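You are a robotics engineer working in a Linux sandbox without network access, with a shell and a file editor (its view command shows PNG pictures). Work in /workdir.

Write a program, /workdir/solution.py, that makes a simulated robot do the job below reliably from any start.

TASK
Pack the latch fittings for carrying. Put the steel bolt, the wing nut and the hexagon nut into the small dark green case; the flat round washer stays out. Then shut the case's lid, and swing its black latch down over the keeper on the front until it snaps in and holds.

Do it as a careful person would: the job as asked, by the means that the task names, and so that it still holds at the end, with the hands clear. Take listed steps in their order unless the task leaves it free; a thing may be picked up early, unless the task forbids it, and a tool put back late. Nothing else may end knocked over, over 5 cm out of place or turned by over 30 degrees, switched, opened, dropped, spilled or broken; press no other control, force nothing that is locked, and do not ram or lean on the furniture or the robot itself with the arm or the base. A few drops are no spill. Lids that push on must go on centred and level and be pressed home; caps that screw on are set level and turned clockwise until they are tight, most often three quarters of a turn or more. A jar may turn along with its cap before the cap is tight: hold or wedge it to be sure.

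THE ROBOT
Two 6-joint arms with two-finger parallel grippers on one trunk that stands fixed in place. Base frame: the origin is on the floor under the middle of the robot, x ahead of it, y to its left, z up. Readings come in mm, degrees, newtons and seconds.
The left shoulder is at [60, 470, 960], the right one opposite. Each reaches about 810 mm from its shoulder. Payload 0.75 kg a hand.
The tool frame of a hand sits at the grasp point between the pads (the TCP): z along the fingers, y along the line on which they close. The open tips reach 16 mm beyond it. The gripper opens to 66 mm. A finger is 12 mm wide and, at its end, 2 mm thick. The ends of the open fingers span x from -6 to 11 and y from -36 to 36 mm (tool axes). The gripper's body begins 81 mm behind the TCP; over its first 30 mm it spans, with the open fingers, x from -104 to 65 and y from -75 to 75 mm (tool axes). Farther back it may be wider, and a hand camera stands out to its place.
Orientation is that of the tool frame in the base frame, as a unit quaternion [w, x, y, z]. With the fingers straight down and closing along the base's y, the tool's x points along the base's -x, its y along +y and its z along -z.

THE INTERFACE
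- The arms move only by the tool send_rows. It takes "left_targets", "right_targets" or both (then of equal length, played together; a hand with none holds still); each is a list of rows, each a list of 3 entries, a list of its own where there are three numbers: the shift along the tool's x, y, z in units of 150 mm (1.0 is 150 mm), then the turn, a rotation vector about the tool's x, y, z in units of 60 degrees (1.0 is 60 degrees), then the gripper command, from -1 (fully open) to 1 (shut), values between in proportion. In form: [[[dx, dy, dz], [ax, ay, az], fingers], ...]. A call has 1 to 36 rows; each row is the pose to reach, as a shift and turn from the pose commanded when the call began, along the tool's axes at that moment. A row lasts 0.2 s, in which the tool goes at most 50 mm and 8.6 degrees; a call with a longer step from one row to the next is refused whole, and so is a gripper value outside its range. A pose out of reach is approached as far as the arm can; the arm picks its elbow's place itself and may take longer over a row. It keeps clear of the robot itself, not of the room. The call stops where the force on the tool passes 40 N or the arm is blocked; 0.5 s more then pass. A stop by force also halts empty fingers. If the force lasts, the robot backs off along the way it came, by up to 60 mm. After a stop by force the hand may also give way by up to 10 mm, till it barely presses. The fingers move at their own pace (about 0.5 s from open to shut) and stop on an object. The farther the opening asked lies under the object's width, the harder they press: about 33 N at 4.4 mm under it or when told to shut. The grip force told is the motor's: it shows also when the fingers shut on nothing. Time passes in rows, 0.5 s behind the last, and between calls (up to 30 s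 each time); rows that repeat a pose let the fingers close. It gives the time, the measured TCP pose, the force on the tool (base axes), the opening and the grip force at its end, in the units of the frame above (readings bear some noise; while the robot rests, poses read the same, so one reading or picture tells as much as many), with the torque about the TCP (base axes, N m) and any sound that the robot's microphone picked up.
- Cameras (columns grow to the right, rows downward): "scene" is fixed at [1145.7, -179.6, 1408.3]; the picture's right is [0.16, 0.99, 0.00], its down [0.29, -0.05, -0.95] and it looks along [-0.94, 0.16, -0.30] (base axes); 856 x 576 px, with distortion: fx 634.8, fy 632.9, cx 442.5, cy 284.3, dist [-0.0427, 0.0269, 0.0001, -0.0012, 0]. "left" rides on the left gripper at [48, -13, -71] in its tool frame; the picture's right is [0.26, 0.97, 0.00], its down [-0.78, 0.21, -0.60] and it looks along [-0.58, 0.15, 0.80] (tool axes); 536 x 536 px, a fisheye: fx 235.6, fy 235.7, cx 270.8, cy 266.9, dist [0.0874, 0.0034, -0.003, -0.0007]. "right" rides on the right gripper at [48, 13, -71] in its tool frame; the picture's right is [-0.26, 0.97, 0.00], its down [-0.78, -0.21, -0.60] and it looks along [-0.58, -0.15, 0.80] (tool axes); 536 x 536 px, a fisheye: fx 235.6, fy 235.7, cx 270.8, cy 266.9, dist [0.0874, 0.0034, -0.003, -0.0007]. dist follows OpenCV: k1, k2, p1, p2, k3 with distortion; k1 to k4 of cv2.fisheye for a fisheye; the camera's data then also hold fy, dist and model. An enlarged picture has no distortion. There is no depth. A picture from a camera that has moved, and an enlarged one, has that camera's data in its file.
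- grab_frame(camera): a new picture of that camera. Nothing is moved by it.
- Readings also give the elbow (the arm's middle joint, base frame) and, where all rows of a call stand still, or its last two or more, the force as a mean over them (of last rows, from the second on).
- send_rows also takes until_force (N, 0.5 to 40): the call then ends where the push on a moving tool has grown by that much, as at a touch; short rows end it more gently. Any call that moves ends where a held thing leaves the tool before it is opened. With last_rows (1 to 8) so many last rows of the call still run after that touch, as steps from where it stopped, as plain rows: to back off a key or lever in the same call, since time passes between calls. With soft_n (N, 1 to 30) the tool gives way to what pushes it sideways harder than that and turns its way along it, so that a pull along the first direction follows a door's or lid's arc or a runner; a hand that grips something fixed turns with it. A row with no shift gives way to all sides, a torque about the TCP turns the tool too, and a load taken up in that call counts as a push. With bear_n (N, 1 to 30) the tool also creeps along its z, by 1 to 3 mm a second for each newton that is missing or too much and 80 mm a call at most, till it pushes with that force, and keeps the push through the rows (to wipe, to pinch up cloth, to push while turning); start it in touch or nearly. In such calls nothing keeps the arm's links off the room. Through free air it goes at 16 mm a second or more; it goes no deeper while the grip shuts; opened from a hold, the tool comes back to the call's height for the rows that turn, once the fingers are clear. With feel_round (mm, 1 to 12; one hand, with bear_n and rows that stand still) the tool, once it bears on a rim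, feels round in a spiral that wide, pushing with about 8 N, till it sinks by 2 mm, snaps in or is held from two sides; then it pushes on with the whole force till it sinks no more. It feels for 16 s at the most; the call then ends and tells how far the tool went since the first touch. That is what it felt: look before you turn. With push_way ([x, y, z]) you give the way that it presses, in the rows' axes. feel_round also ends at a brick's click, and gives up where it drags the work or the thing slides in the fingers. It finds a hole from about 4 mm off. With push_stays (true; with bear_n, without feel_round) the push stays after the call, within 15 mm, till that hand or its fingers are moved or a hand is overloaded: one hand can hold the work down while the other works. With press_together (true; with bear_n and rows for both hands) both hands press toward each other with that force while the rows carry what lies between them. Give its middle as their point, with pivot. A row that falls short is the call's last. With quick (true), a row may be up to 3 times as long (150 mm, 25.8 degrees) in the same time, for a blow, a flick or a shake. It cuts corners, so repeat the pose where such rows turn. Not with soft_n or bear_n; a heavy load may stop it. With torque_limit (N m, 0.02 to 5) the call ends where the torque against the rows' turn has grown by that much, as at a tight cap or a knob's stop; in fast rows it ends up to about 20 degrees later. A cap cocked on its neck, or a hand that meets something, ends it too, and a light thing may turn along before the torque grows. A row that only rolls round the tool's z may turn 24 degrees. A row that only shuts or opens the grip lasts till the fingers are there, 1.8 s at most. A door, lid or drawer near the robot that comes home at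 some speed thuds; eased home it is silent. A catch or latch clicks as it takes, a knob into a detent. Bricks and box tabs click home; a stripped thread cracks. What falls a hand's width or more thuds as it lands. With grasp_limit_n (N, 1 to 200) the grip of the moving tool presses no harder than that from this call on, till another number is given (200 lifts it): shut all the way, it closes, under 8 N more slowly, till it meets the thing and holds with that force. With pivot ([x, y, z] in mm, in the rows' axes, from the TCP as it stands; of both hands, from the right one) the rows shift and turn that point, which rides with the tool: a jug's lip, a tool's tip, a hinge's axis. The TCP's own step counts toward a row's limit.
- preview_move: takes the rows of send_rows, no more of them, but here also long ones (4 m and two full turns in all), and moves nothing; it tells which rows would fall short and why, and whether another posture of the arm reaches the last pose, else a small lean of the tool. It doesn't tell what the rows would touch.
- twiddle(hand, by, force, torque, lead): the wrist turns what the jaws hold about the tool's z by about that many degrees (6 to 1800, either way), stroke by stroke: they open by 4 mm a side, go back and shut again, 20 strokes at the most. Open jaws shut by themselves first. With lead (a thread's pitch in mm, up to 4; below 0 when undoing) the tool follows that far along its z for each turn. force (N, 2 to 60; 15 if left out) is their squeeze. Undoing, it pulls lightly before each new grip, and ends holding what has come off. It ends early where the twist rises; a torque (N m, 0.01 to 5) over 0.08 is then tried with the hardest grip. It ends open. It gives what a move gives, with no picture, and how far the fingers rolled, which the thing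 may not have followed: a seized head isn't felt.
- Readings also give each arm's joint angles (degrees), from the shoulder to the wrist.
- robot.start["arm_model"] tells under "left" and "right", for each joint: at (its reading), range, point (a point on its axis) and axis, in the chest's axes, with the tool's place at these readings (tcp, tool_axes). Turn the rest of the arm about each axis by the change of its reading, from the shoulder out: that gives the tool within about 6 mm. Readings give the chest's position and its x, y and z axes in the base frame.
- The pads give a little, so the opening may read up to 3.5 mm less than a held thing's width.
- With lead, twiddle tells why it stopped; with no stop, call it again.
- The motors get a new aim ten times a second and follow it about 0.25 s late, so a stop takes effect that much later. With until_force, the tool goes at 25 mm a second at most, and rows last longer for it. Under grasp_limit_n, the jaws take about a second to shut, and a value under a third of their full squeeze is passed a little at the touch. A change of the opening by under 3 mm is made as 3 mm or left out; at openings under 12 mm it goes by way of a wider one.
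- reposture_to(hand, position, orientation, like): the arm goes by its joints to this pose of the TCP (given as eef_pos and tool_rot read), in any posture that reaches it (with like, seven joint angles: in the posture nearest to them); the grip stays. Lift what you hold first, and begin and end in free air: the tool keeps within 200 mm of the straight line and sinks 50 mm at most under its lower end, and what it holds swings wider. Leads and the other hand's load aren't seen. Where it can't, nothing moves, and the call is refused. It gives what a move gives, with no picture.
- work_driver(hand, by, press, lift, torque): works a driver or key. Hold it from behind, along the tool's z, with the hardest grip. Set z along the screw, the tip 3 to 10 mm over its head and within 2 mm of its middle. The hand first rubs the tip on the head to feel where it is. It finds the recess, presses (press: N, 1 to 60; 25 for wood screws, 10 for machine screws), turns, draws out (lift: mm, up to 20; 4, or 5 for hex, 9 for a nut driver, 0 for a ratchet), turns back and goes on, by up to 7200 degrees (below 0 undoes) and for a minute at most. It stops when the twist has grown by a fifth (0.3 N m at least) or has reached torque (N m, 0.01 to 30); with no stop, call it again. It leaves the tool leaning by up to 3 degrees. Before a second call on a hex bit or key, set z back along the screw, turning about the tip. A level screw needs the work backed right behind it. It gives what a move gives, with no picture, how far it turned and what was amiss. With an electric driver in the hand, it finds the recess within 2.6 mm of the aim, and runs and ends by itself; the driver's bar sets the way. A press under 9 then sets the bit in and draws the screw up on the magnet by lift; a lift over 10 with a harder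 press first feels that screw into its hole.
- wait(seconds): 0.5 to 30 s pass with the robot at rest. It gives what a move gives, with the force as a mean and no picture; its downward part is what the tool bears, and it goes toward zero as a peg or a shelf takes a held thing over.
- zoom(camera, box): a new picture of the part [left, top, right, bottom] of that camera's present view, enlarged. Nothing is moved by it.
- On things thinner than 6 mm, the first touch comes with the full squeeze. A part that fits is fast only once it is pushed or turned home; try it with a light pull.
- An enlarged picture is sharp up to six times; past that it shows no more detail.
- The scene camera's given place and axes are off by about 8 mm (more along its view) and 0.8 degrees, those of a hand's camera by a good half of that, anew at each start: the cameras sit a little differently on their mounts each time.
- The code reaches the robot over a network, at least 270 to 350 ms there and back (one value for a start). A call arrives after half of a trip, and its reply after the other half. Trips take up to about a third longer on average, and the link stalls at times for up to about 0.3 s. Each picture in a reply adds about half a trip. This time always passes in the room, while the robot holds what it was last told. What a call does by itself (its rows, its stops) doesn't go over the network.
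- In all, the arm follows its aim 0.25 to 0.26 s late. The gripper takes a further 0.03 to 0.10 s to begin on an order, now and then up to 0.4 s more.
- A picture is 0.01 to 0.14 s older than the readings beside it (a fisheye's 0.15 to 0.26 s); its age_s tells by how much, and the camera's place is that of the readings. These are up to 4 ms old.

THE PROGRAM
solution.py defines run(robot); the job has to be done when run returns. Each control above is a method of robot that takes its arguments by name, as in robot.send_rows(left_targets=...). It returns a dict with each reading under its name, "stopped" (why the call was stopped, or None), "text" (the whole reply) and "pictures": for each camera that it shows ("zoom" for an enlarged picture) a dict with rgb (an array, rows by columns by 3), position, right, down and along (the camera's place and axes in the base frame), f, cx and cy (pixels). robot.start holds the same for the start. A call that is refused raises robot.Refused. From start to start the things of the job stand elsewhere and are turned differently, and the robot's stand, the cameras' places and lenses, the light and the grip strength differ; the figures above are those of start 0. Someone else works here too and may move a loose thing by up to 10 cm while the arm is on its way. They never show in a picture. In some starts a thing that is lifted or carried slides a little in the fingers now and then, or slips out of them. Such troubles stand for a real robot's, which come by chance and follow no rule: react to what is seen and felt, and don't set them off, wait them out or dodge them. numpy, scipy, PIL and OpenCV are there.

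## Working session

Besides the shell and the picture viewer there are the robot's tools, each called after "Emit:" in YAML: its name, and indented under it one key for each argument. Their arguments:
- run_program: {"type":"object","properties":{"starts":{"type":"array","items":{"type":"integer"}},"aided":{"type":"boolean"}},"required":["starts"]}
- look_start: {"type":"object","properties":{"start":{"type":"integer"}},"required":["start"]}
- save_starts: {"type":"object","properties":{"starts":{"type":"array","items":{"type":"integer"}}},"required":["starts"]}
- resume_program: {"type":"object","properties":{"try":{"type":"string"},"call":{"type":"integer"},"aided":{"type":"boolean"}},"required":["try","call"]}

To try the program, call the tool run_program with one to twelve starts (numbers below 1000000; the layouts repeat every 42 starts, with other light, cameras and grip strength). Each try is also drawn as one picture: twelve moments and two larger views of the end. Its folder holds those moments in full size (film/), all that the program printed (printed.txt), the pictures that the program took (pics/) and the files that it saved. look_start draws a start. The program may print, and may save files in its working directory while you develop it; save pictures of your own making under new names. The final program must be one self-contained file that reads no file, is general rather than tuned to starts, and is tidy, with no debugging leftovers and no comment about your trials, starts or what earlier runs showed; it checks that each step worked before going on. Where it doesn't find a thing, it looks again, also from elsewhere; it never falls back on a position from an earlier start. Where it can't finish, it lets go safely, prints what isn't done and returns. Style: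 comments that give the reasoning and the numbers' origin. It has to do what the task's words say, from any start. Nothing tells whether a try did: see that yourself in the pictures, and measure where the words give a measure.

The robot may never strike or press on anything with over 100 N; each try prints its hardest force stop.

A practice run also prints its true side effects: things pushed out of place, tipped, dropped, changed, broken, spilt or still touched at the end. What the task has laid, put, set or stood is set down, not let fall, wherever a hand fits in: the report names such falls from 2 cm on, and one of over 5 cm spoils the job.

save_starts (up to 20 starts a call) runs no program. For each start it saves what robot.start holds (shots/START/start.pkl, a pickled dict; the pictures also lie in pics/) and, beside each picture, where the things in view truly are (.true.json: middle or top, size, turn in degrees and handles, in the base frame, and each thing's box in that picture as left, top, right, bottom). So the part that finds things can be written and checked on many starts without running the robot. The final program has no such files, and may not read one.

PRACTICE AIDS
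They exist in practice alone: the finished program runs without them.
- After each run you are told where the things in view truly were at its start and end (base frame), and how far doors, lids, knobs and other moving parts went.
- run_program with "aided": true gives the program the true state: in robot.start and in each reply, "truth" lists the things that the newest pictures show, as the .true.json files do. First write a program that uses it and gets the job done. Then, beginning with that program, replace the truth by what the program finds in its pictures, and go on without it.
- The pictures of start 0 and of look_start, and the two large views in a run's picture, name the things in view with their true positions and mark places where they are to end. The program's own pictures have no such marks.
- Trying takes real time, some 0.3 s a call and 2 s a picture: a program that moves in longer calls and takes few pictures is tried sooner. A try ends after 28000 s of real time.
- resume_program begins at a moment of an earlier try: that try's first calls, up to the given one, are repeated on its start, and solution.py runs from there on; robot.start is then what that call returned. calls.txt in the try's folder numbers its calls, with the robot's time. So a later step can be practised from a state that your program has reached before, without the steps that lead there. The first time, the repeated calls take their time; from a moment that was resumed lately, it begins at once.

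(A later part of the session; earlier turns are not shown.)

View /workdir/runs/022_start0/film.png

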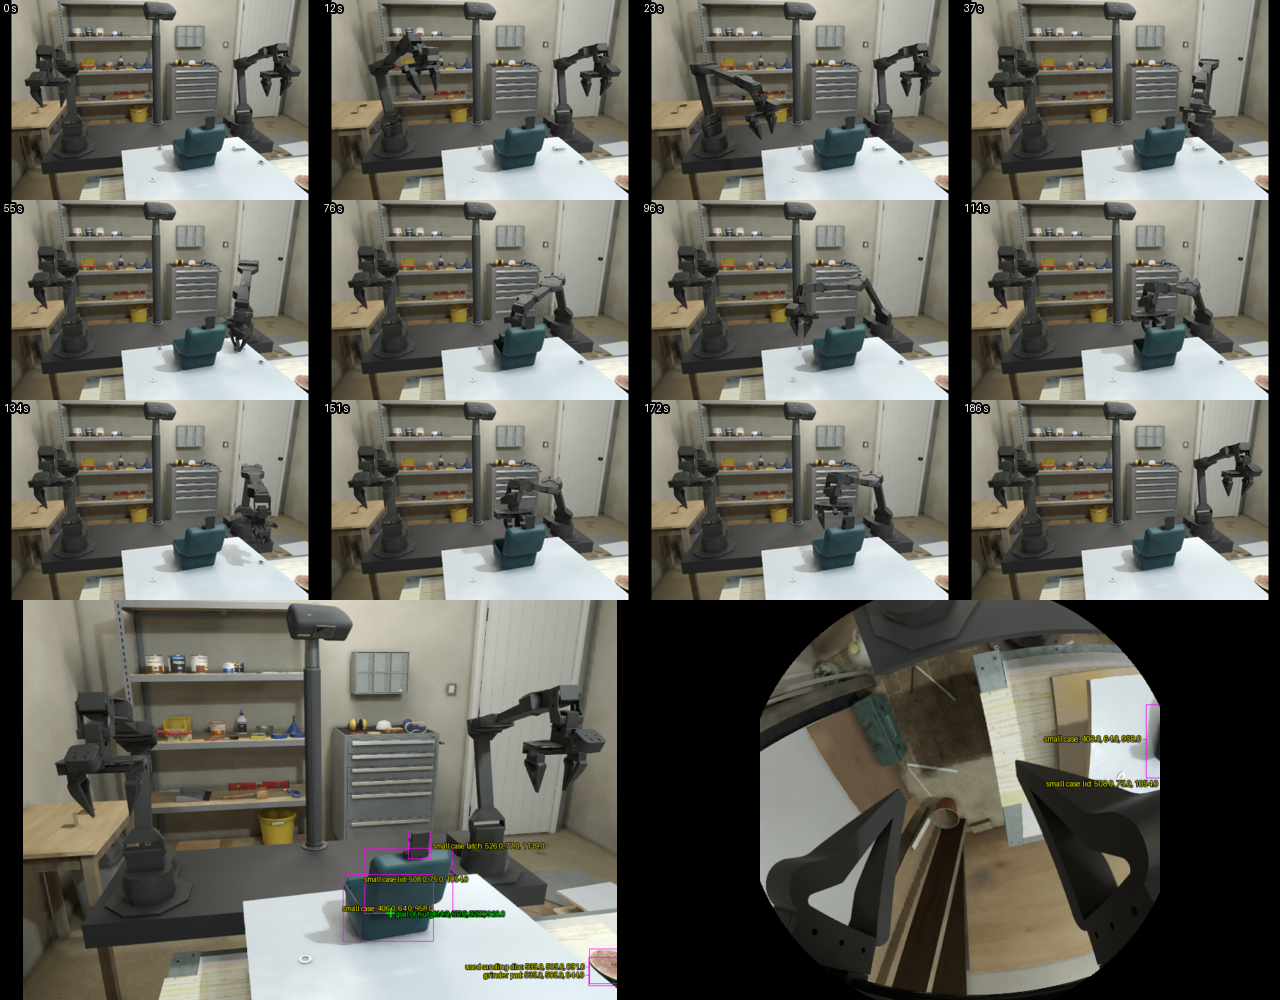

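```bash
cd /workdir && wc -l src/*.py dev/*.py && cat src/a_geometry.py
```

```text
   241 src/a_geometry.py
   216 src/b_vision.py
   212 src/b_x_parts.py
   132 src/c_room.py
   179 src/c_x_plan.py
   198 src/d_robot.py
   302 src/e_job.py
    61 dev/armerr.py
    23 dev/armfit.py
    53 dev/base.py
    33 dev/devlog.py
    11 dev/ds.py
    10 dev/exp1.py
    22 dev/exp10.py
    26 dev/exp11.py
    30 dev/exp12.py
    31 dev/exp13.py
    10 dev/exp14.py
    22 dev/exp2.py
    18 dev/exp3.py
    21 dev/exp4.py
    41 dev/exp5.py
    50 dev/exp6.py
    15 dev/exp7.py
    13 dev/exp8.py
    19 dev/exp9.py
    65 dev/fitcase.py
    51 dev/fitfinger.py
    85 dev/geo.py
    20 dev/grid.py
    20 dev/lag2.py
    29 dev/lag3.py
     8 dev/latchm.py
    12 dev/lay.py
    14 dev/mont.py
    28 dev/stiff.py
    13 dev/stiff2.py
    28 dev/t_case.py
    54 dev/t_dims.py
    24 dev/t_hold.py
    11 dev/t_lag.py
    18 dev/t_lid.py
    12 dev/t_marks.py
    12 dev/t_match.py
    23 dev/t_plan.py
    22 dev/t_stop.py
    39 dev/t_stop2.py
    12 dev/table.py
  2589 total
import cv2
import numpy as np
from scipy.spatial import ConvexHull
from scipy.spatial.transform import Rotation

# ---------------------------------------------------------------------------
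# Frames and shapes. Lengths are in mm, angles in degrees.
# ---------------------------------------------------------------------------

BOARD_Z = 921.0     # top of the white work board; each look corrects the hand's height over it
UP = np.array([0.0, 0.0, 1.0])


def turn(vector):
    return cv2.Rodrigues(np.radians(np.asarray(vector, float)))[0]


def turn_between(start, end):
    """The rotation vector (base axes) that takes one orientation to another."""
    return Rotation.from_matrix(end @ start.T).as_rotvec(degrees=True)


def yaw_of(R):
    return np.degrees(np.arctan2(R[1, 0], R[0, 0]))


def unit(v):
    v = np.asarray(v, float)
    return v / (np.linalg.norm(v, axis=-1, keepdims=True) + 1e-12)


def wrap(angle, period=360.0):
    return (angle + period / 2) % period - period / 2


class Pose:
    """A rigid frame: origin p, axes R (as columns)."""

    def __init__(self, p, R):
        self.p, self.R = np.array(p, float), np.array(R, float)

    @staticmethod
    def on_board(place):
        """The frame of a thing that stands on the board at (x, y, yaw)."""
        return Pose([place[0], place[1], BOARD_Z], turn([0, 0, place[2]]))

    def __matmul__(self, other):
        return Pose(self.out(other.p), self.R @ other.R)

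    def inverse(self):
        return Pose(-self.p @ self.R, self.R.T)

    def out(self, points):
        return np.asarray(points, float) @ self.R.T + self.p

    def into(self, points):
        return (np.asarray(points, float) - self.p) @ self.R

    def shifted(self, shift):
        return Pose(self.p + shift, self.R)

    def nudged(self, twist):
        """Shifted by twist[:3] and turned about its own origin by twist[3:]."""
        return Pose(self.p + twist[:3], turn(twist[3:6]) @ self.R)

    def twist_to(self, other):
        return np.r_[other.p - self.p, turn_between(self.R, other.R)]


class Solid:
    """A convex piece of a model, able to tell its outline from any viewpoint."""

    def __init__(self, points):
        self.points = np.asarray(points, float)
        hull = ConvexHull(self.points)
        self.faces = hull.equations
        self.planes = np.unique(hull.equations.round(4), axis=0)
        edges = np.array([(corners[k - 1], corners[k - 2], i, j)
                          for i, (corners, beside) in enumerate(zip(hull.simplices, hull.neighbors))
                          for k, j in enumerate(beside)
                          if j > i and self.faces[i, :3] @ self.faces[j, :3] < 0.99999])
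        self.ends, self.sides = self.points[edges[:, :2]], edges[:, 2:]

    def rim(self, eye, step, creases=False):
        """Points on the outline (and on sharp creases that face the eye), with the direction along
        it and the one out of the piece."""
        facing = (self.faces[:, :3] @ eye + self.faces[:, 3] > 0)[self.sides]
        on_rim = facing[:, 0] != facing[:, 1]
        if creases:
            on_rim |= facing.all(1) & (np.prod(self.faces[self.sides, :3], 1).sum(1) < 0.6)
        ends, sides = self.ends[on_rim], self.sides[on_rim]
        reach = np.r_[0, np.cumsum(np.linalg.norm(ends[:, 1] - ends[:, 0], axis=1))]
        at = np.arange(step / 2, reach[-1], step)
        edge = np.searchsorted(reach, at) - 1
        along = unit(ends[edge, 1] - ends[edge, 0])
        points = ends[edge, 0] + along * (at - reach[edge])[:, None]
        outward = unit(np.cross(along, points - eye))
        outward *= np.sign(np.sum(outward * self.faces[sides[edge], :3].sum(1), 1))[:, None]
        return points, along, outward

    def entry(self, eye, points):
        """Where the ray from the eye through each point enters the piece: 1 at the point, inf if it misses."""
        rate = (points - eye) @ self.planes[:, :3].T
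        at = -(self.planes[:, :3] @ eye + self.planes[:, 3]) / np.where(np.abs(rate) < 1e-9, 1e-9, rate)
        enters = np.where(rate < 0, at, 0).max(1)
        return np.where(enters < np.where(rate >= 0, at, np.inf).min(1), enters, np.inf)


def first_entry(solids, eye, points):
    return np.min([np.full(len(points), np.inf)] + [s.entry(eye, points) for s in solids], axis=0)


def outline(solids, eye, step):
    """The outline of several pieces together, as an array of (point, along, outward)."""
    pieces = []
    for solid in solids:
        rim = np.stack(solid.rim(eye, step), 1)
        others = [s for s in solids if s is not solid]
        pieces.append(rim[np.isinf(first_entry(others, eye, rim[:, 0] + 0.3 * step * rim[:, 2]))])
    return np.concatenate(pieces)


def box(x0, x1, y0, y1, z0, z1):
    return np.array([(x, y, z) for x in (x0, x1) for y in (y0, y1) for z in (z0, z1)], float)


def block_distance(points, sides, radius=0.0):
    """How far points lie outside a block (x from, x to, y from, ...) with rounded edges; negative inside."""
    beyond = [np.abs(points[..., k] - (low + high) / 2) - ((high - low) / 2 - radius)
              for k, (low, high) in enumerate(zip(sides[0::2], sides[1::2]))]
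    outside = np.sqrt(sum(np.maximum(b, 0) ** 2 for b in beyond))
    return outside + np.minimum(np.maximum.reduce(beyond), 0) - radius


def rounded_rectangle(x0, x1, half_width, radius, z):
    y = half_width - radius
    corners = ((x1 - radius, y, 0), (x0 + radius, y, 90), (x0 + radius, -y, 180), (x1 - radius, -y, 270))
    return [(cx + radius * np.cos(a), cy + radius * np.sin(a), z)
            for cx, cy, start in corners for a in np.radians(start + np.linspace(0, 90, 5))]


def shell(z_rim, z_end, taper, fillet):
    """One half of the case: a rounded tray that narrows from its rim to its closed end."""
    points = rounded_rectangle(-55.6, 65, 75.1, 14.5, z_rim)
    for a in np.radians([0, 30, 60, 90]):
        cut = fillet * (1 - np.cos(a))
        z = z_end + np.sign(z_rim - z_end) * fillet * (1 - np.sin(a))
        points += rounded_rectangle(-55.6 + taper + cut, 65 - taper - cut, 75.1 - taper - cut, 14.5 - cut, z)
    return np.array(points)


# The case, measured on enlarged pictures. Its frame stands on the board under its middle, with x
# from the keeper to the hinge. Lid and latch are given as they lie when shut.
HINGE = np.array([69.0, 0.0, 76.0])
LATCH_PIVOT = np.array([-61.0, 0.0, 86.0])
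LID_OPEN, LATCH_OPEN = 105.0, 80.0
RIM_Z, LID_TOP_Z, FLOOR_Z = 75.0, 101.0, 3.0
BODY = [Solid(p) for p in (
    shell(RIM_Z, 0, 5.3, 7.4),
    box(-65, -50, -63, 63, 64, RIM_Z),              # the keeper
    box(-43, 53, -77.6, 77.6, 63.5, RIM_Z),         # ledges along the sides
    box(-56, -50, 63, 67.5, 12, 62), box(-56, -50, -67.5, -63, 12, 62))]   # ribs on the front
LID = [shell(75.8, LID_TOP_Z, 6.6, 12), box(-64.6, -50, -21.5, 21.5, 81, 90)]
LATCH = [box(-71, -67.3, -16, 16, 43, 87.5), box(-67.3, -57.5, -16, 16, 56, 59)]


def lid_frame(lid):
    R = turn([0, lid, 0])
    return Pose(HINGE - R @ HINGE, R)


def latch_frame(lid, latch):
    R = turn([0, latch, 0])
    return lid_frame(lid) @ Pose(LATCH_PIVOT - R @ LATCH_PIVOT, R)


def case_solids(lid):
    return BODY + [Solid(lid_frame(lid).out(p)) for p in LID]


def latch_solids(lid, latch):
    return [Solid(latch_frame(lid, latch).out(p)) for p in LATCH]


# A finger in the tool frame, measured on the hand cameras' pictures: sections (z, x from, x to,
# y from, y to), with y counted outward from the pad. The middle of the tips lies beside the TCP.
FINGER = np.array([(16, -0.1, 9.8, 0.2, 1.9), (-24, -14, 18.5, 3.6, 19.3), (-54, -26, 27, 4, 27), (-70, -26, 24, 4, 27)])
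TIP = np.array([4.9, 0.0, 16.0])
FULL_GAP = 66.0


def finger_solids(gap, sections):
    return [Solid([(x, side * (gap / 2 + y), z) for z, x0, x1, y0, y1 in sections for x in (x0, x1) for y in (y0, y1)])
            for side in (1, -1)]


# ---------------------------------------------------------------------------
# The arms: links of 306, 300 and 200 mm with a spherical wrist, as in the robot's arm model.
# Joint angles are counted as for the right arm; the third, fixed joint is left out.
# ---------------------------------------------------------------------------

SHOULDER = {"left": np.array([60.0, 470.0, 960.0]), "right": np.array([60.0, -470.0, 960.0])}
UPPER_ARM, FOREARM, WRIST_TO_TCP = np.array([60.0, 0.0, 300.0]), 300.0, 200.0
TOOL_ON_WRIST = np.array([[0.0, 0, 1], [0, 1, 0], [-1, 0, 0]])


def forward(hand, q):
    """The tool's pose, and the axis and a point of each joint."""
    p, R, axes, points = SHOULDER[hand], np.eye(3), [], []
    links = ((2, q[0], 0), (1, q[1], UPPER_ARM), (1, q[2] - 90, [FOREARM, 0, 0]),
             (0, q[3], 0), (1, q[4], 0), (0, q[5], [WRIST_TO_TCP, 0, 0]))
    for axis, angle, link in links:
        axes.append(R[:, axis])
        points.append(p)
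        R = R @ turn(np.eye(3)[axis] * angle)
        p = p + R @ (np.zeros(3) + link)
    return Pose(p, R @ TOOL_ON_WRIST), np.array(axes), np.array(points)


def inverse(hand, pose):
    """Joint angles for a pose (elbow up, wrist bent down), and the reach that is left over."""
    wrist = pose.p - WRIST_TO_TCP * pose.R[:, 2] - SHOULDER[hand]
    upper, span = np.linalg.norm(UPPER_ARM), np.linalg.norm(wrist)
    spare = upper + FOREARM - span
    span = min(span, upper + FOREARM - 1e-3)
    rise = np.degrees(np.arctan2(wrist[2], np.hypot(wrist[0], wrist[1])))
    at_shoulder = np.degrees(np.arccos(np.clip((upper ** 2 + span ** 2 - FOREARM ** 2) / (2 * upper * span), -1, 1)))
    at_wrist = np.degrees(np.arccos(np.clip((FOREARM ** 2 + span ** 2 - upper ** 2) / (2 * FOREARM * span), -1, 1)))
    q0 = np.degrees(np.arctan2(wrist[1], wrist[0]))
    q1 = np.degrees(np.arctan2(UPPER_ARM[2], UPPER_ARM[0])) - rise - at_shoulder
    forearm_dip = at_wrist - rise
    M = (turn([0, 0, q0]) @ turn([0, forearm_dip, 0])).T @ pose.R @ TOOL_ON_WRIST.T
    wrist_angles = np.degrees([np.arctan2(M[1, 0], -M[2, 0]), np.arccos(np.clip(M[0, 0], -1, 1)),
                               np.arctan2(M[0, 1], M[0, 2])])
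    return np.r_[q0, q1, forearm_dip - q1 + 90, wrist_angles], spare


def joint_jacobian(hand, q):
    """How a degree at each joint shifts (mm) and turns (degrees) the tool."""
    tool, axes, points = forward(hand, q)
    return np.r_[np.radians(np.cross(axes, tool.p - points)).T, axes.T]
```

```bash
cd /workdir && cat src/e_job.py
```

```text
# ---------------------------------------------------------------------------
# The job
# ---------------------------------------------------------------------------

FITTINGS = ("bolt", "wing nut", "nut")


class Unfinished(Exception):
    """The job can't go on; the message says why."""


class Bench:
    """What is known about the things on the board, and the ways of looking at them."""

    def __init__(self, robot):
        self.link, self.belief = Link(robot), Belief()
        self.arms = {hand: Arm(self.link, self.belief, hand) for hand in SHOULDER}
        self.at_work = set()                        # the hands that are away from their rest
        self.case_known, self.lid, self.latch = False, LID_OPEN, LATCH_OPEN
        self.loose, self.packed = {}, {}            # parts by name: on the board, and in the case's frame

    @property
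    def case(self):
        return self.belief.case

    @property
    def case_place(self):
        return self.belief.mean[:3].copy()

    @property
    def missing(self):
        return [name for name in FITTINGS if name not in self.loose and name not in self.packed]

    def room(self, but=None):
        return Room(self.case, self.lid, self.latch, [part.block for part in self.loose.values() if part.name != but])

    def use(self, *hands):
        """The first of these arms; any other goes back to its rest, out of the way."""
        for hand in sorted(self.at_work - set(hands)):
            self.arms[hand].travel(self.arms[hand].home, self.room())
        self.at_work = set(hands)
        return self.arms[hands[0]] if hands else None

    def see_case(self, arm, sight=None):
        """Corrects the belief from a picture, and tells whether the case was made out in it. It is
        sought near its believed place first, then anywhere, since someone may have moved it."""
        sight = sight or arm.look()
        self.belief.loosen_case(1, 0.5)
        H = self.belief.selector(arm.hand, arm.reading)
        for moved, turned in ((0, 0), (100, 20))[not self.case_known:]:
            covariance = H @ self.belief.covariance @ H.T + np.diag(np.r_[np.zeros(6), moved, moved, turned] ** 2)
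            fit = fit_case(sight, self.lid, H @ self.belief.mean, covariance, search=moved > 0)
            note("case", arm.hand, moved, fit and (fit.found, fit.seen, round(fit.surprise), fit.params - H @ self.belief.mean))
            if fit and fit.found >= 60 and fit.share > 0.5 and fit.surprise < 40:
                self.belief.loosen_case(moved, turned)
                self.belief.absorb(H, fit.params, fit.covariance)
                sight.error, sight.covariance, self.case_known = fit.params[:6], fit.covariance[:6, :6], True
                return True
        return False

    def find_case(self, arm):
        """Seeks the case from high up, turning the hand if it doesn't show."""
        for swing in (0, -30, 30):
            arm.travel(overview(arm.hand, swing), self.room())
            if self.see_case(arm):
                return True
        return False

    def approach(self, arm, pose):
        """Brings a hand to a pose in the case's frame and checks the case's place from there.
        False if the case has been moved, so that what was planned no longer holds."""
        planned = self.case_place
        arm.travel(self.case @ pose, self.room())
        if not self.see_case(arm):
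            if not self.find_case(arm):
                raise Unfinished("the case is no longer to be seen")
            if np.linalg.norm(self.case_place - planned) < 15:
                arm.travel(self.case @ pose, self.room())
        return np.linalg.norm(self.case_place - planned) < 15

    def seat_camera(self, arm):
        """Learns how the camera sits on the hand, with the fingertips before the board beside the case."""
        fits = []
        for ahead, aside in ((0, 190), (-60, 230), (50, 240)):
            spot = np.array([min(self.case.p[0], 400) + ahead, np.clip(self.case.p[1] + arm.side * aside, -380, 310), BOARD_Z])
            R = pointing(bearing(arm.hand, spot), 15)
            arm.travel(at_tip(spot - 100 * R @ unit(TIP - arm.mount.p), R), self.room())
            sight = arm.look()
            fits.append(fit_mount(sight.picture, arm.mount, arm.gap))
            note("mount", arm.hand, fits[-1].params, fits[-1].found, fits[-1].seen)
            if fits[-1].share > 0.9:
                break
        best = max(fits, key=lambda fit: fit.found)
        if best.share > 0.7:
            arm.mount = arm.mount.nudged(best.params)
            self.belief.loosen_arm(arm.hand, 2)     # what was learnt so far took the camera's error for the arm's
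        self.see_case(arm, arm.sight(sight.picture))

    def examine(self, arm, spot):
        """Enlarges a spot of the board and notes the fittings there."""
        found = recognise(arm.zoom([*spot[:2], BOARD_Z + 5], 55), spot[:2], 28)
        note("examine", arm.hand, spot[:2], [(part.name, round(part.score, 1), part.place) for part in found])
        for part in found:
            self.loose[part.name] = part
            self.packed.pop(part.name, None)
        return found

    def scan(self, arm, sight, most=7):
        """Examines the marks on the board that a wide picture shows, until nothing is missing."""
        known = []
        for spot in BoardMap(sight, self.case, self.lid).marks():
            if most == 0 or not self.missing and "washer" in self.loose:
                break
            if all(part.distance(spot) > 15 for part in known + list(self.loose.values())):
                known += self.examine(arm, spot)
                most -= 1

    def lookouts(self):
        """Hands and poses to search from: the overviews, then views of what the case hides."""
        for hand in SHOULDER:
            yield hand, overview(hand)
        for x, y in ((115, 0), (0, 115), (0, -115), (-110, 0), (170, 130), (170, -130), (230, 0)):
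            views = [Viewpoint(hand, arm.mount, [self.case.out([x, y, 5])], self.room()) for hand, arm in self.arms.items()]
            view = min(views, key=lambda view: view.cost)
            if view.possible:
                yield view.hand, view.pose
        for hand in SHOULDER:
            for swing in (-35, 35):
                yield hand, overview(hand, swing)

    def search(self, lookouts):
        for hand, pose in lookouts:
            arm = self.use(hand)
            arm.opening = FULL_GAP
            arm.travel(pose, self.room())
            sight = arm.look()
            self.see_case(arm, sight)
            self.scan(arm, sight)
            if not self.missing:
                return

    def survey(self):
        """The first look round, in which each hand also learns its camera's seat."""
        if not any(self.find_case(self.use(hand)) for hand in ("right", "left")):
            raise Unfinished("the case was not found")
        for hand in ("right", "left"):
            self.search([(hand, overview(hand))])
            self.seat_camera(self.arms[hand])


class Packer(Bench):
    """Puts the fittings into the case."""

    def __init__(self, robot):
        super().__init__(robot)
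        self.slid = np.zeros(3)     # how far the hands have moved the case from where it stood

    def pack_all(self):
        for _ in range(14):
            if self.missing:
                self.search(self.lookouts())
            waiting = [name for name in FITTINGS if name in self.loose]
            if not waiting:
                break
            self.pack(waiting[0])

    def pack(self, name):
        """One attempt. What it changes is noted in `loose` and `packed`."""
        grasp = self.choose_grasp(name)
        grasp = grasp and self.pick(grasp)
        if grasp:
            self.set_down(grasp)

    def choose_grasp(self, name):
        """The easier hand's grasp. Where neither hand can well both take the part and reach into the
        case, or the part lies under the open lid, the case is slid to a better place first."""
        for may_slide in (True, False):
            grasps = [Grasp(hand, self.loose[name], self.room(but=name)).choose() for hand in SHOULDER]
            cost, grasp = min(((g.cost + stretch_cost(g.hand, self.case), g) for g in grasps), key=lambda entry: entry[0])
            note("grasp", name, grasp.hand, round(cost, 1), grasp.values, round(grasp.free), round(grasp.slack))
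            if not may_slide or cost < 4.2:
                break
            slides = [Slide(g, self.case_place, list(self.loose.values())) for g in grasps if g.free > 0]
            slide = min(slides, key=lambda slide: slide.cost, default=None)
            if not slide or slide.cost > cost - 1:
                break
            self.slide(slide.place - self.case_place)
        return grasp if grasp.possible else None

    def slide(self, change):
        """Slides the open case by its side wall."""
        arm = self.use(slide_cost(self.case_place, self.case_place + change, self.loose.values())[1])
        grip = wall_grip(arm.hand)
        above = grip.shifted(-55 * grip.R[:, 2])
        arm.opening = WALL_OPENING
        if not self.approach(arm, above):
            return
        start = self.case_place
        arm.settle(self.case @ above)
        arm.glide(self.case @ grip)
        arm.set_opening(0, grasp_limit_n=15)        # ample for the light case, and kind to its plastic
        note("wall", arm.gap, change)
        if arm.gap > 1.5:
            steps = int(np.linalg.norm(change * [1, 1, 2]) / 7) + 3
            arm.follow([arm.aim(Pose.on_board(start + share * change) @ grip) for share in eased(steps)], rest=1)
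            dragged = arm.pose @ grip.inverse()
            self.belief.mean[:3] = [*dragged.p[:2], yaw_of(dragged.R)]
        self.belief.loosen_case(6, 4)
        arm.set_opening(WALL_OPENING, grasp_limit_n=200)
        arm.glide(self.case @ above)
        if not self.see_case(arm) and not self.find_case(arm):
            raise Unfinished("the case is no longer to be seen")
        self.slid += self.case_place - start
        note("slid", self.slid)

    def look_for(self, arm, part):
        """A close look at a part, where it should be and then round there. None if it is gone."""
        del self.loose[part.name]
        for match in self.examine(arm, part.place):
            if match.name == part.name:
                H = self.belief.selector(arm.hand, arm.reading)[:6]
                note("  error change", match.fit.params[:6] - H @ self.belief.mean)
                self.belief.absorb(H, match.fit.params[:6], match.fit.covariance[:6, :6])
                return match
        self.scan(arm, arm.look(), most=4)
        return self.loose.get(part.name)

    def pick(self, grasp):
        """Takes a part from the board. Gives the grasp as it was made, or None."""
        arm, name = self.use(grasp.hand), grasp.part.name
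        for _ in range(4):
            arm.opening = grasp.opening
            arm.travel(grasp.before, self.room())
            part = self.look_for(arm, grasp.part)
            if not part or np.linalg.norm(part.place[:2] - grasp.part.place[:2]) > 40:
                return None
            grasp = Grasp(arm.hand, part, self.room(but=name)).choose(grasp)
            if not grasp.possible:
                return None
            if np.linalg.norm(arm.pose.twist_to(grasp.before) * [1, 1, 1, 2, 2, 2]) < 25:
                break
        arm.opening = grasp.opening
        arm.settle(grasp.before)
        self.touch_down(arm, grasp.pose)
        if abs(grasp.pose.R[2, 1]) > 0.08:      # on a slope the lower fingertip rises as it closes
            arm.set_opening(part.shape.width + 7)
            self.touch_down(arm, grasp.pose)
        arm.set_opening(0)
        note("gripped", name, arm.gap)
        if arm.gap < 0.45 * part.shape.width:
            arm.set_opening(grasp.opening)
            arm.glide(grasp.before)
            return None
        del self.loose[name]
        arm.load = grasp.held.out(part.shape.points)
        arm.glide(grasp.before)
        return grasp

    @staticmethod
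    def touch_down(arm, pose):
        """Lowers the fingertips until the board stops them; the soft arm then presses with a few newtons."""
        for depth in (5, 10, 15):
            arm.glide(pose.shifted(-depth * UP), 45)
            note("  touch", depth, pose.R.T @ (arm.pose.p - pose.p), (arm.pose.p - pose.p)[2].round(1))
            if arm.pose.p[2] > pose.p[2] - depth + 3:
                break

    def set_down(self, grasp):
        """Sets the held part down in the case, or else back where it was taken."""
        arm, name = self.arms[grasp.hand], grasp.part.name
        for _ in range(3):
            placing = Placing(grasp, self.room(), list(self.packed.values()), len(self.packed) < len(FITTINGS) - 1)
            note("placing", round(placing.cost, 1), np.array([placing.free, placing.slack, placing.fall, placing.apart]), placing.rest.place)
            if not placing.possible or not arm.holds:
                break
            if not self.approach(arm, placing.entry) or not arm.holds:
                continue
            entry, pose = self.case @ placing.entry, self.case @ placing.pose
            arm.settle(entry)
            arm.glide(pose)
            arm.settle(pose, 3)
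            note("  down", arm.pose.p - pose.p, arm.gap)
            if arm.holds and arm.pose.p[2] - pose.p[2] + placing.fall < 42:
                arm.set_opening(max(placing.opening, arm.gap + 8))
                arm.glide(entry)
                self.packed[name] = placing.rest
                note("packed", name)
                return
            arm.glide(entry)
        self.put_back(arm, grasp)

    def put_back(self, arm, grasp):
        if arm.holds:
            arm.travel(grasp.before, self.room())
            self.touch_down(arm, grasp.pose)
            self.loose[grasp.part.name] = grasp.part
            arm.set_opening(grasp.opening)
            arm.glide(grasp.before)
        else:
            arm.set_opening(grasp.opening)
```

```bash
cd /workdir && cat src/d_robot.py
```

```text
# ---------------------------------------------------------------------------
# The robot: what is believed about its errors, and how its arms are moved
# ---------------------------------------------------------------------------

class Belief:
    """A Kalman filter for the case's place and for the error in each arm's readings.

    An arm's error is taken as fixed offsets of its joints plus a remainder at the tool, which drifts
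    as the arm moves. State: the case (x, y, yaw), then per arm 6 offsets and 6 for the remainder.
    """
    FIRST = {"left": 3, "right": 15}

    def __init__(self):
        arm = [0.7, 1.2, 1.2, 2, 2, 3] + [4, 4, 4, 0.6, 0.6, 0.6]      # gives the stated 2 to 6 degrees
        self.mean = np.r_[450.0, 0, 0, np.zeros(24)]
        self.covariance = np.diag(np.r_[300, 300, 30, arm, arm] ** 2.0)

    @property
    def case(self):
        return Pose.on_board(self.mean[:3])

    def selector(self, hand, reading):
        """The map from the state to this reading's error (6) and the case's place (3)."""
        first, H = self.FIRST[hand], np.zeros((9, len(self.mean)))
        H[:6, first:first + 6] = joint_jacobian(hand, inverse(hand, reading)[0])
        H[:6, first + 6:first + 12] = np.eye(6)
        H[6:, :3] = np.eye(3)
        return H

    def error(self, hand, reading):
        return self.selector(hand, reading)[:6] @ self.mean

    def loosen_arm(self, hand, share):
        # Between looks 250 mm apart the remainder changes by about 3 mm and half a degree: that is a share of 1.
        index = self.FIRST[hand] + 6 + np.arange(6)
        self.covariance[index, index] += share * np.array([3, 3, 3, 0.5, 0.5, 0.5]) ** 2

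    def loosen_case(self, shift, yaw):
        self.covariance[[0, 1, 2], [0, 1, 2]] += np.array([shift, shift, yaw], float) ** 2

    def absorb(self, H, mean, covariance):
        """Takes over a fit that began from this belief's prior for H @ state."""
        prior = H @ self.covariance @ H.T
        gain = self.covariance @ H.T @ np.linalg.inv(prior)
        self.mean = self.mean + gain @ (mean - H @ self.mean)
        self.covariance = self.covariance - gain @ (prior - covariance) @ gain.T
        self.covariance = (self.covariance + self.covariance.T) / 2


class Link:
    """The connection to the robot; it keeps the newest readings and the sounds heard so far."""

    def __init__(self, robot):
        self.robot, self.readings, self.sounds = robot, robot.start, []

    def send_rows(self, **arguments):
        self.readings = self.robot.send_rows(**arguments)
        if self.readings.get("heard"):
            self.sounds.append(str(self.readings["heard"]))
        return self.readings


def dead_band(q):
    """The least and most by which the joints' commands can lead them (degrees) before they slip.
    Measured in free air; the shoulder's band is widest, and grows with the weight that it holds out."""
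    out = 306 * np.sin(np.radians(q[1] + 11.3)) + 300 * np.sin(np.radians(q[1] + q[2]))
    return (np.array([-0.15, -0.2 - 0.0038 * out, -0.3, -0.15, -0.45, -0.1]),
            np.array([0.15, 1.05 - 0.0025 * out, 0.4, 0.15, 0.1, 0.1]))


class Arm:
    """One arm. Poses given to it are true poses; it allows for the believed error of its readings
    and for the friction in its soft joints. Moves return why they ended early, or None."""
    JOINT_ENDS = np.array([[-170, -100, 27, -172, -100, -173], [170, 68, 175, 172, 125, 173]])

    def __init__(self, link, belief, hand):
        self.link, self.belief, self.hand = link, belief, hand
        self.side = 1 if hand == "left" else -1
        self.command = self.home = self.last_look = self.reading
        self.command_known = True
        self.lens = Picture(link.robot.start["pictures"][hand])
        self.mount = self.reading.inverse() @ self.lens.told
        self.opening, self.load = FULL_GAP, np.zeros((0, 3))      # load: the points of a held part, in the tool's frame

    @property
    def reading(self):
        w, x, y, z = self.link.readings[self.hand + "_tool_rot"]
        return Pose(self.link.readings[self.hand + "_eef_pos"], Rotation.from_quat([x, y, z, w]).as_matrix())

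    @property
    def pose(self):
        return self.reading.nudged(self.belief.error(self.hand, self.reading))

    @property
    def gap(self):
        return self.link.readings[self.hand + "_finger_gap"]

    @property
    def holds(self):
        return len(self.load) > 0 and self.gap > 2.5

    def angles(self, pose):
        return inverse(self.hand, pose)[0]

    def aim(self, pose):
        """The reading at which the tool truly has this pose."""
        aim = pose
        for _ in range(2):
            aim = pose.nudged(-self.belief.error(self.hand, aim))
        return aim

    def row(self, command):
        step = self.command.inverse() @ command
        return [(step.p / 150).tolist(), (turn_between(np.eye(3), step.R) / 60).tolist(), 1 - 2 * self.opening / FULL_GAP]

    def play(self, commands, **options):
        """Sends commanded poses as rows, split to stay within 50 mm and 8.6 degrees a row and 36 rows a call."""
        queue = []
        for start, end in zip([self.command] + commands, commands):
            twist = start.twist_to(end)
            parts = int(max(np.linalg.norm(twist[:3]) / 47, np.linalg.norm(twist[3:]) / 8)) + 1
            queue += [start.nudged(twist * (i + 1) / parts) for i in range(parts)]
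        while queue:
            # A rotation vector folds over at half a turn, so a call ends before that.
            near = [np.linalg.norm(turn_between(self.command.R, pose.R)) < 150 for pose in queue[:36]]
            count = near.index(False) if False in near else len(near)
            reply = self.link.send_rows(**{self.hand + "_targets": [self.row(pose) for pose in queue[:count]]}, **options)
            why = reply["stopped"] or ("out of reach" if "out of reach" in reply["text"] else None)
            if why:
                self.command, self.command_known = self.reading, False
                return why
            self.command, queue = queue[count - 1], queue[count:]
        return None

    def follow(self, aims, rest=0, **options):
        """Leads the readings through these poses: where a joint turns back, its command is taken
        briskly across the dead band. A lead found beyond the band is kept for a short way."""
        last = self.angles(self.reading)
        lead = self.angles(self.command) - last
        excess = lead - np.clip(lead, *dead_band(last))
        commands = []
        for q in map(self.angles, aims):
            excess *= np.exp(-np.abs(q - last) / 10)
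            low, high = dead_band(q)
            lead = np.clip(lead + 8 * (q - last), low + np.minimum(excess, 0), high + np.maximum(excess, 0))
            commands.append(forward(self.hand, np.clip(q + lead, *self.JOINT_ENDS))[0])
            last = q
        self.lead = lead
        return self.play(commands + commands[-1:] * rest, **options)

    def glide(self, pose, speed=60, rest=1, **options):
        """A straight move with a soft start and end; `speed` is its mean in mm/s."""
        start = self.reading
        twist = start.twist_to(self.aim(pose))
        count = int(np.ceil(max(np.linalg.norm(twist[:3]) / (0.2 * speed), np.linalg.norm(twist[3:]) / 4, 1)))
        return self.follow([start.nudged(share * twist) for share in eased(count)], rest, **options)

    def settle(self, pose, tolerance=2.0):
        """Takes up what the joints have trailed."""
        for _ in range(3):
            if np.linalg.norm(self.pose.out(TIP) - pose.out(TIP)) < tolerance or self.glide(pose):
                break

    def travel(self, goal, room, stride=42):
        """A move through free air round what stands on the board."""
        for _ in range(3):      # with the arm stretched, friction alone can read as a force that stops it
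            points = np.concatenate([hand_points(self.gap), hand_points(self.opening), self.load])
            stations = route(self.hand, self.pose, goal, points, room)
            why = self.follow(joint_path(self.hand, [self.reading] + [self.aim(pose) for pose in stations[1:]], stride), 1)
            if not why:
                break
        if not why and not self.command_known:      # after a free move the joints trail by what the model says
            self.command, self.command_known = forward(self.hand, self.angles(self.reading) + self.lead)[0], True
        return why

    def set_opening(self, opening, **options):
        self.opening, self.load = float(np.clip(opening, 0, FULL_GAP)), np.zeros((0, 3))
        self.play([self.command] * 3, **options)

    def sight(self, picture):
        moved = np.linalg.norm(self.last_look.twist_to(self.reading) * [1, 1, 1, 3, 3, 3])
        self.belief.loosen_arm(self.hand, min(1.0, 0.02 + moved / 250))
        self.last_look = self.reading
        H = self.belief.selector(self.hand, self.reading)[:6]
        return Sight(picture, self.reading, self.mount, self.gap, H @ self.belief.mean, H @ self.belief.covariance @ H.T)

    def look(self):
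        return self.sight(Picture(self.link.robot.grab_frame(camera=self.hand)["pictures"][self.hand]))

    def zoom(self, point, radius):
        """An enlarged picture of what lies within `radius` mm of a point."""
        seen = (self.pose @ self.mount).into(point)
        half = int(np.clip(radius * self.lens.focal[0] / np.linalg.norm(seen), 45, 200))    # 45 px is the sixfold limit
        left, top = np.clip(self.lens.pixels(seen) - half, 0, self.lens.size - 2 * half).astype(int).tolist()
        reply = self.link.robot.zoom(camera=self.hand, box=[left, top, left + 2 * half, top + 2 * half])
        return self.sight(Picture(reply["pictures"]["zoom"]))
```

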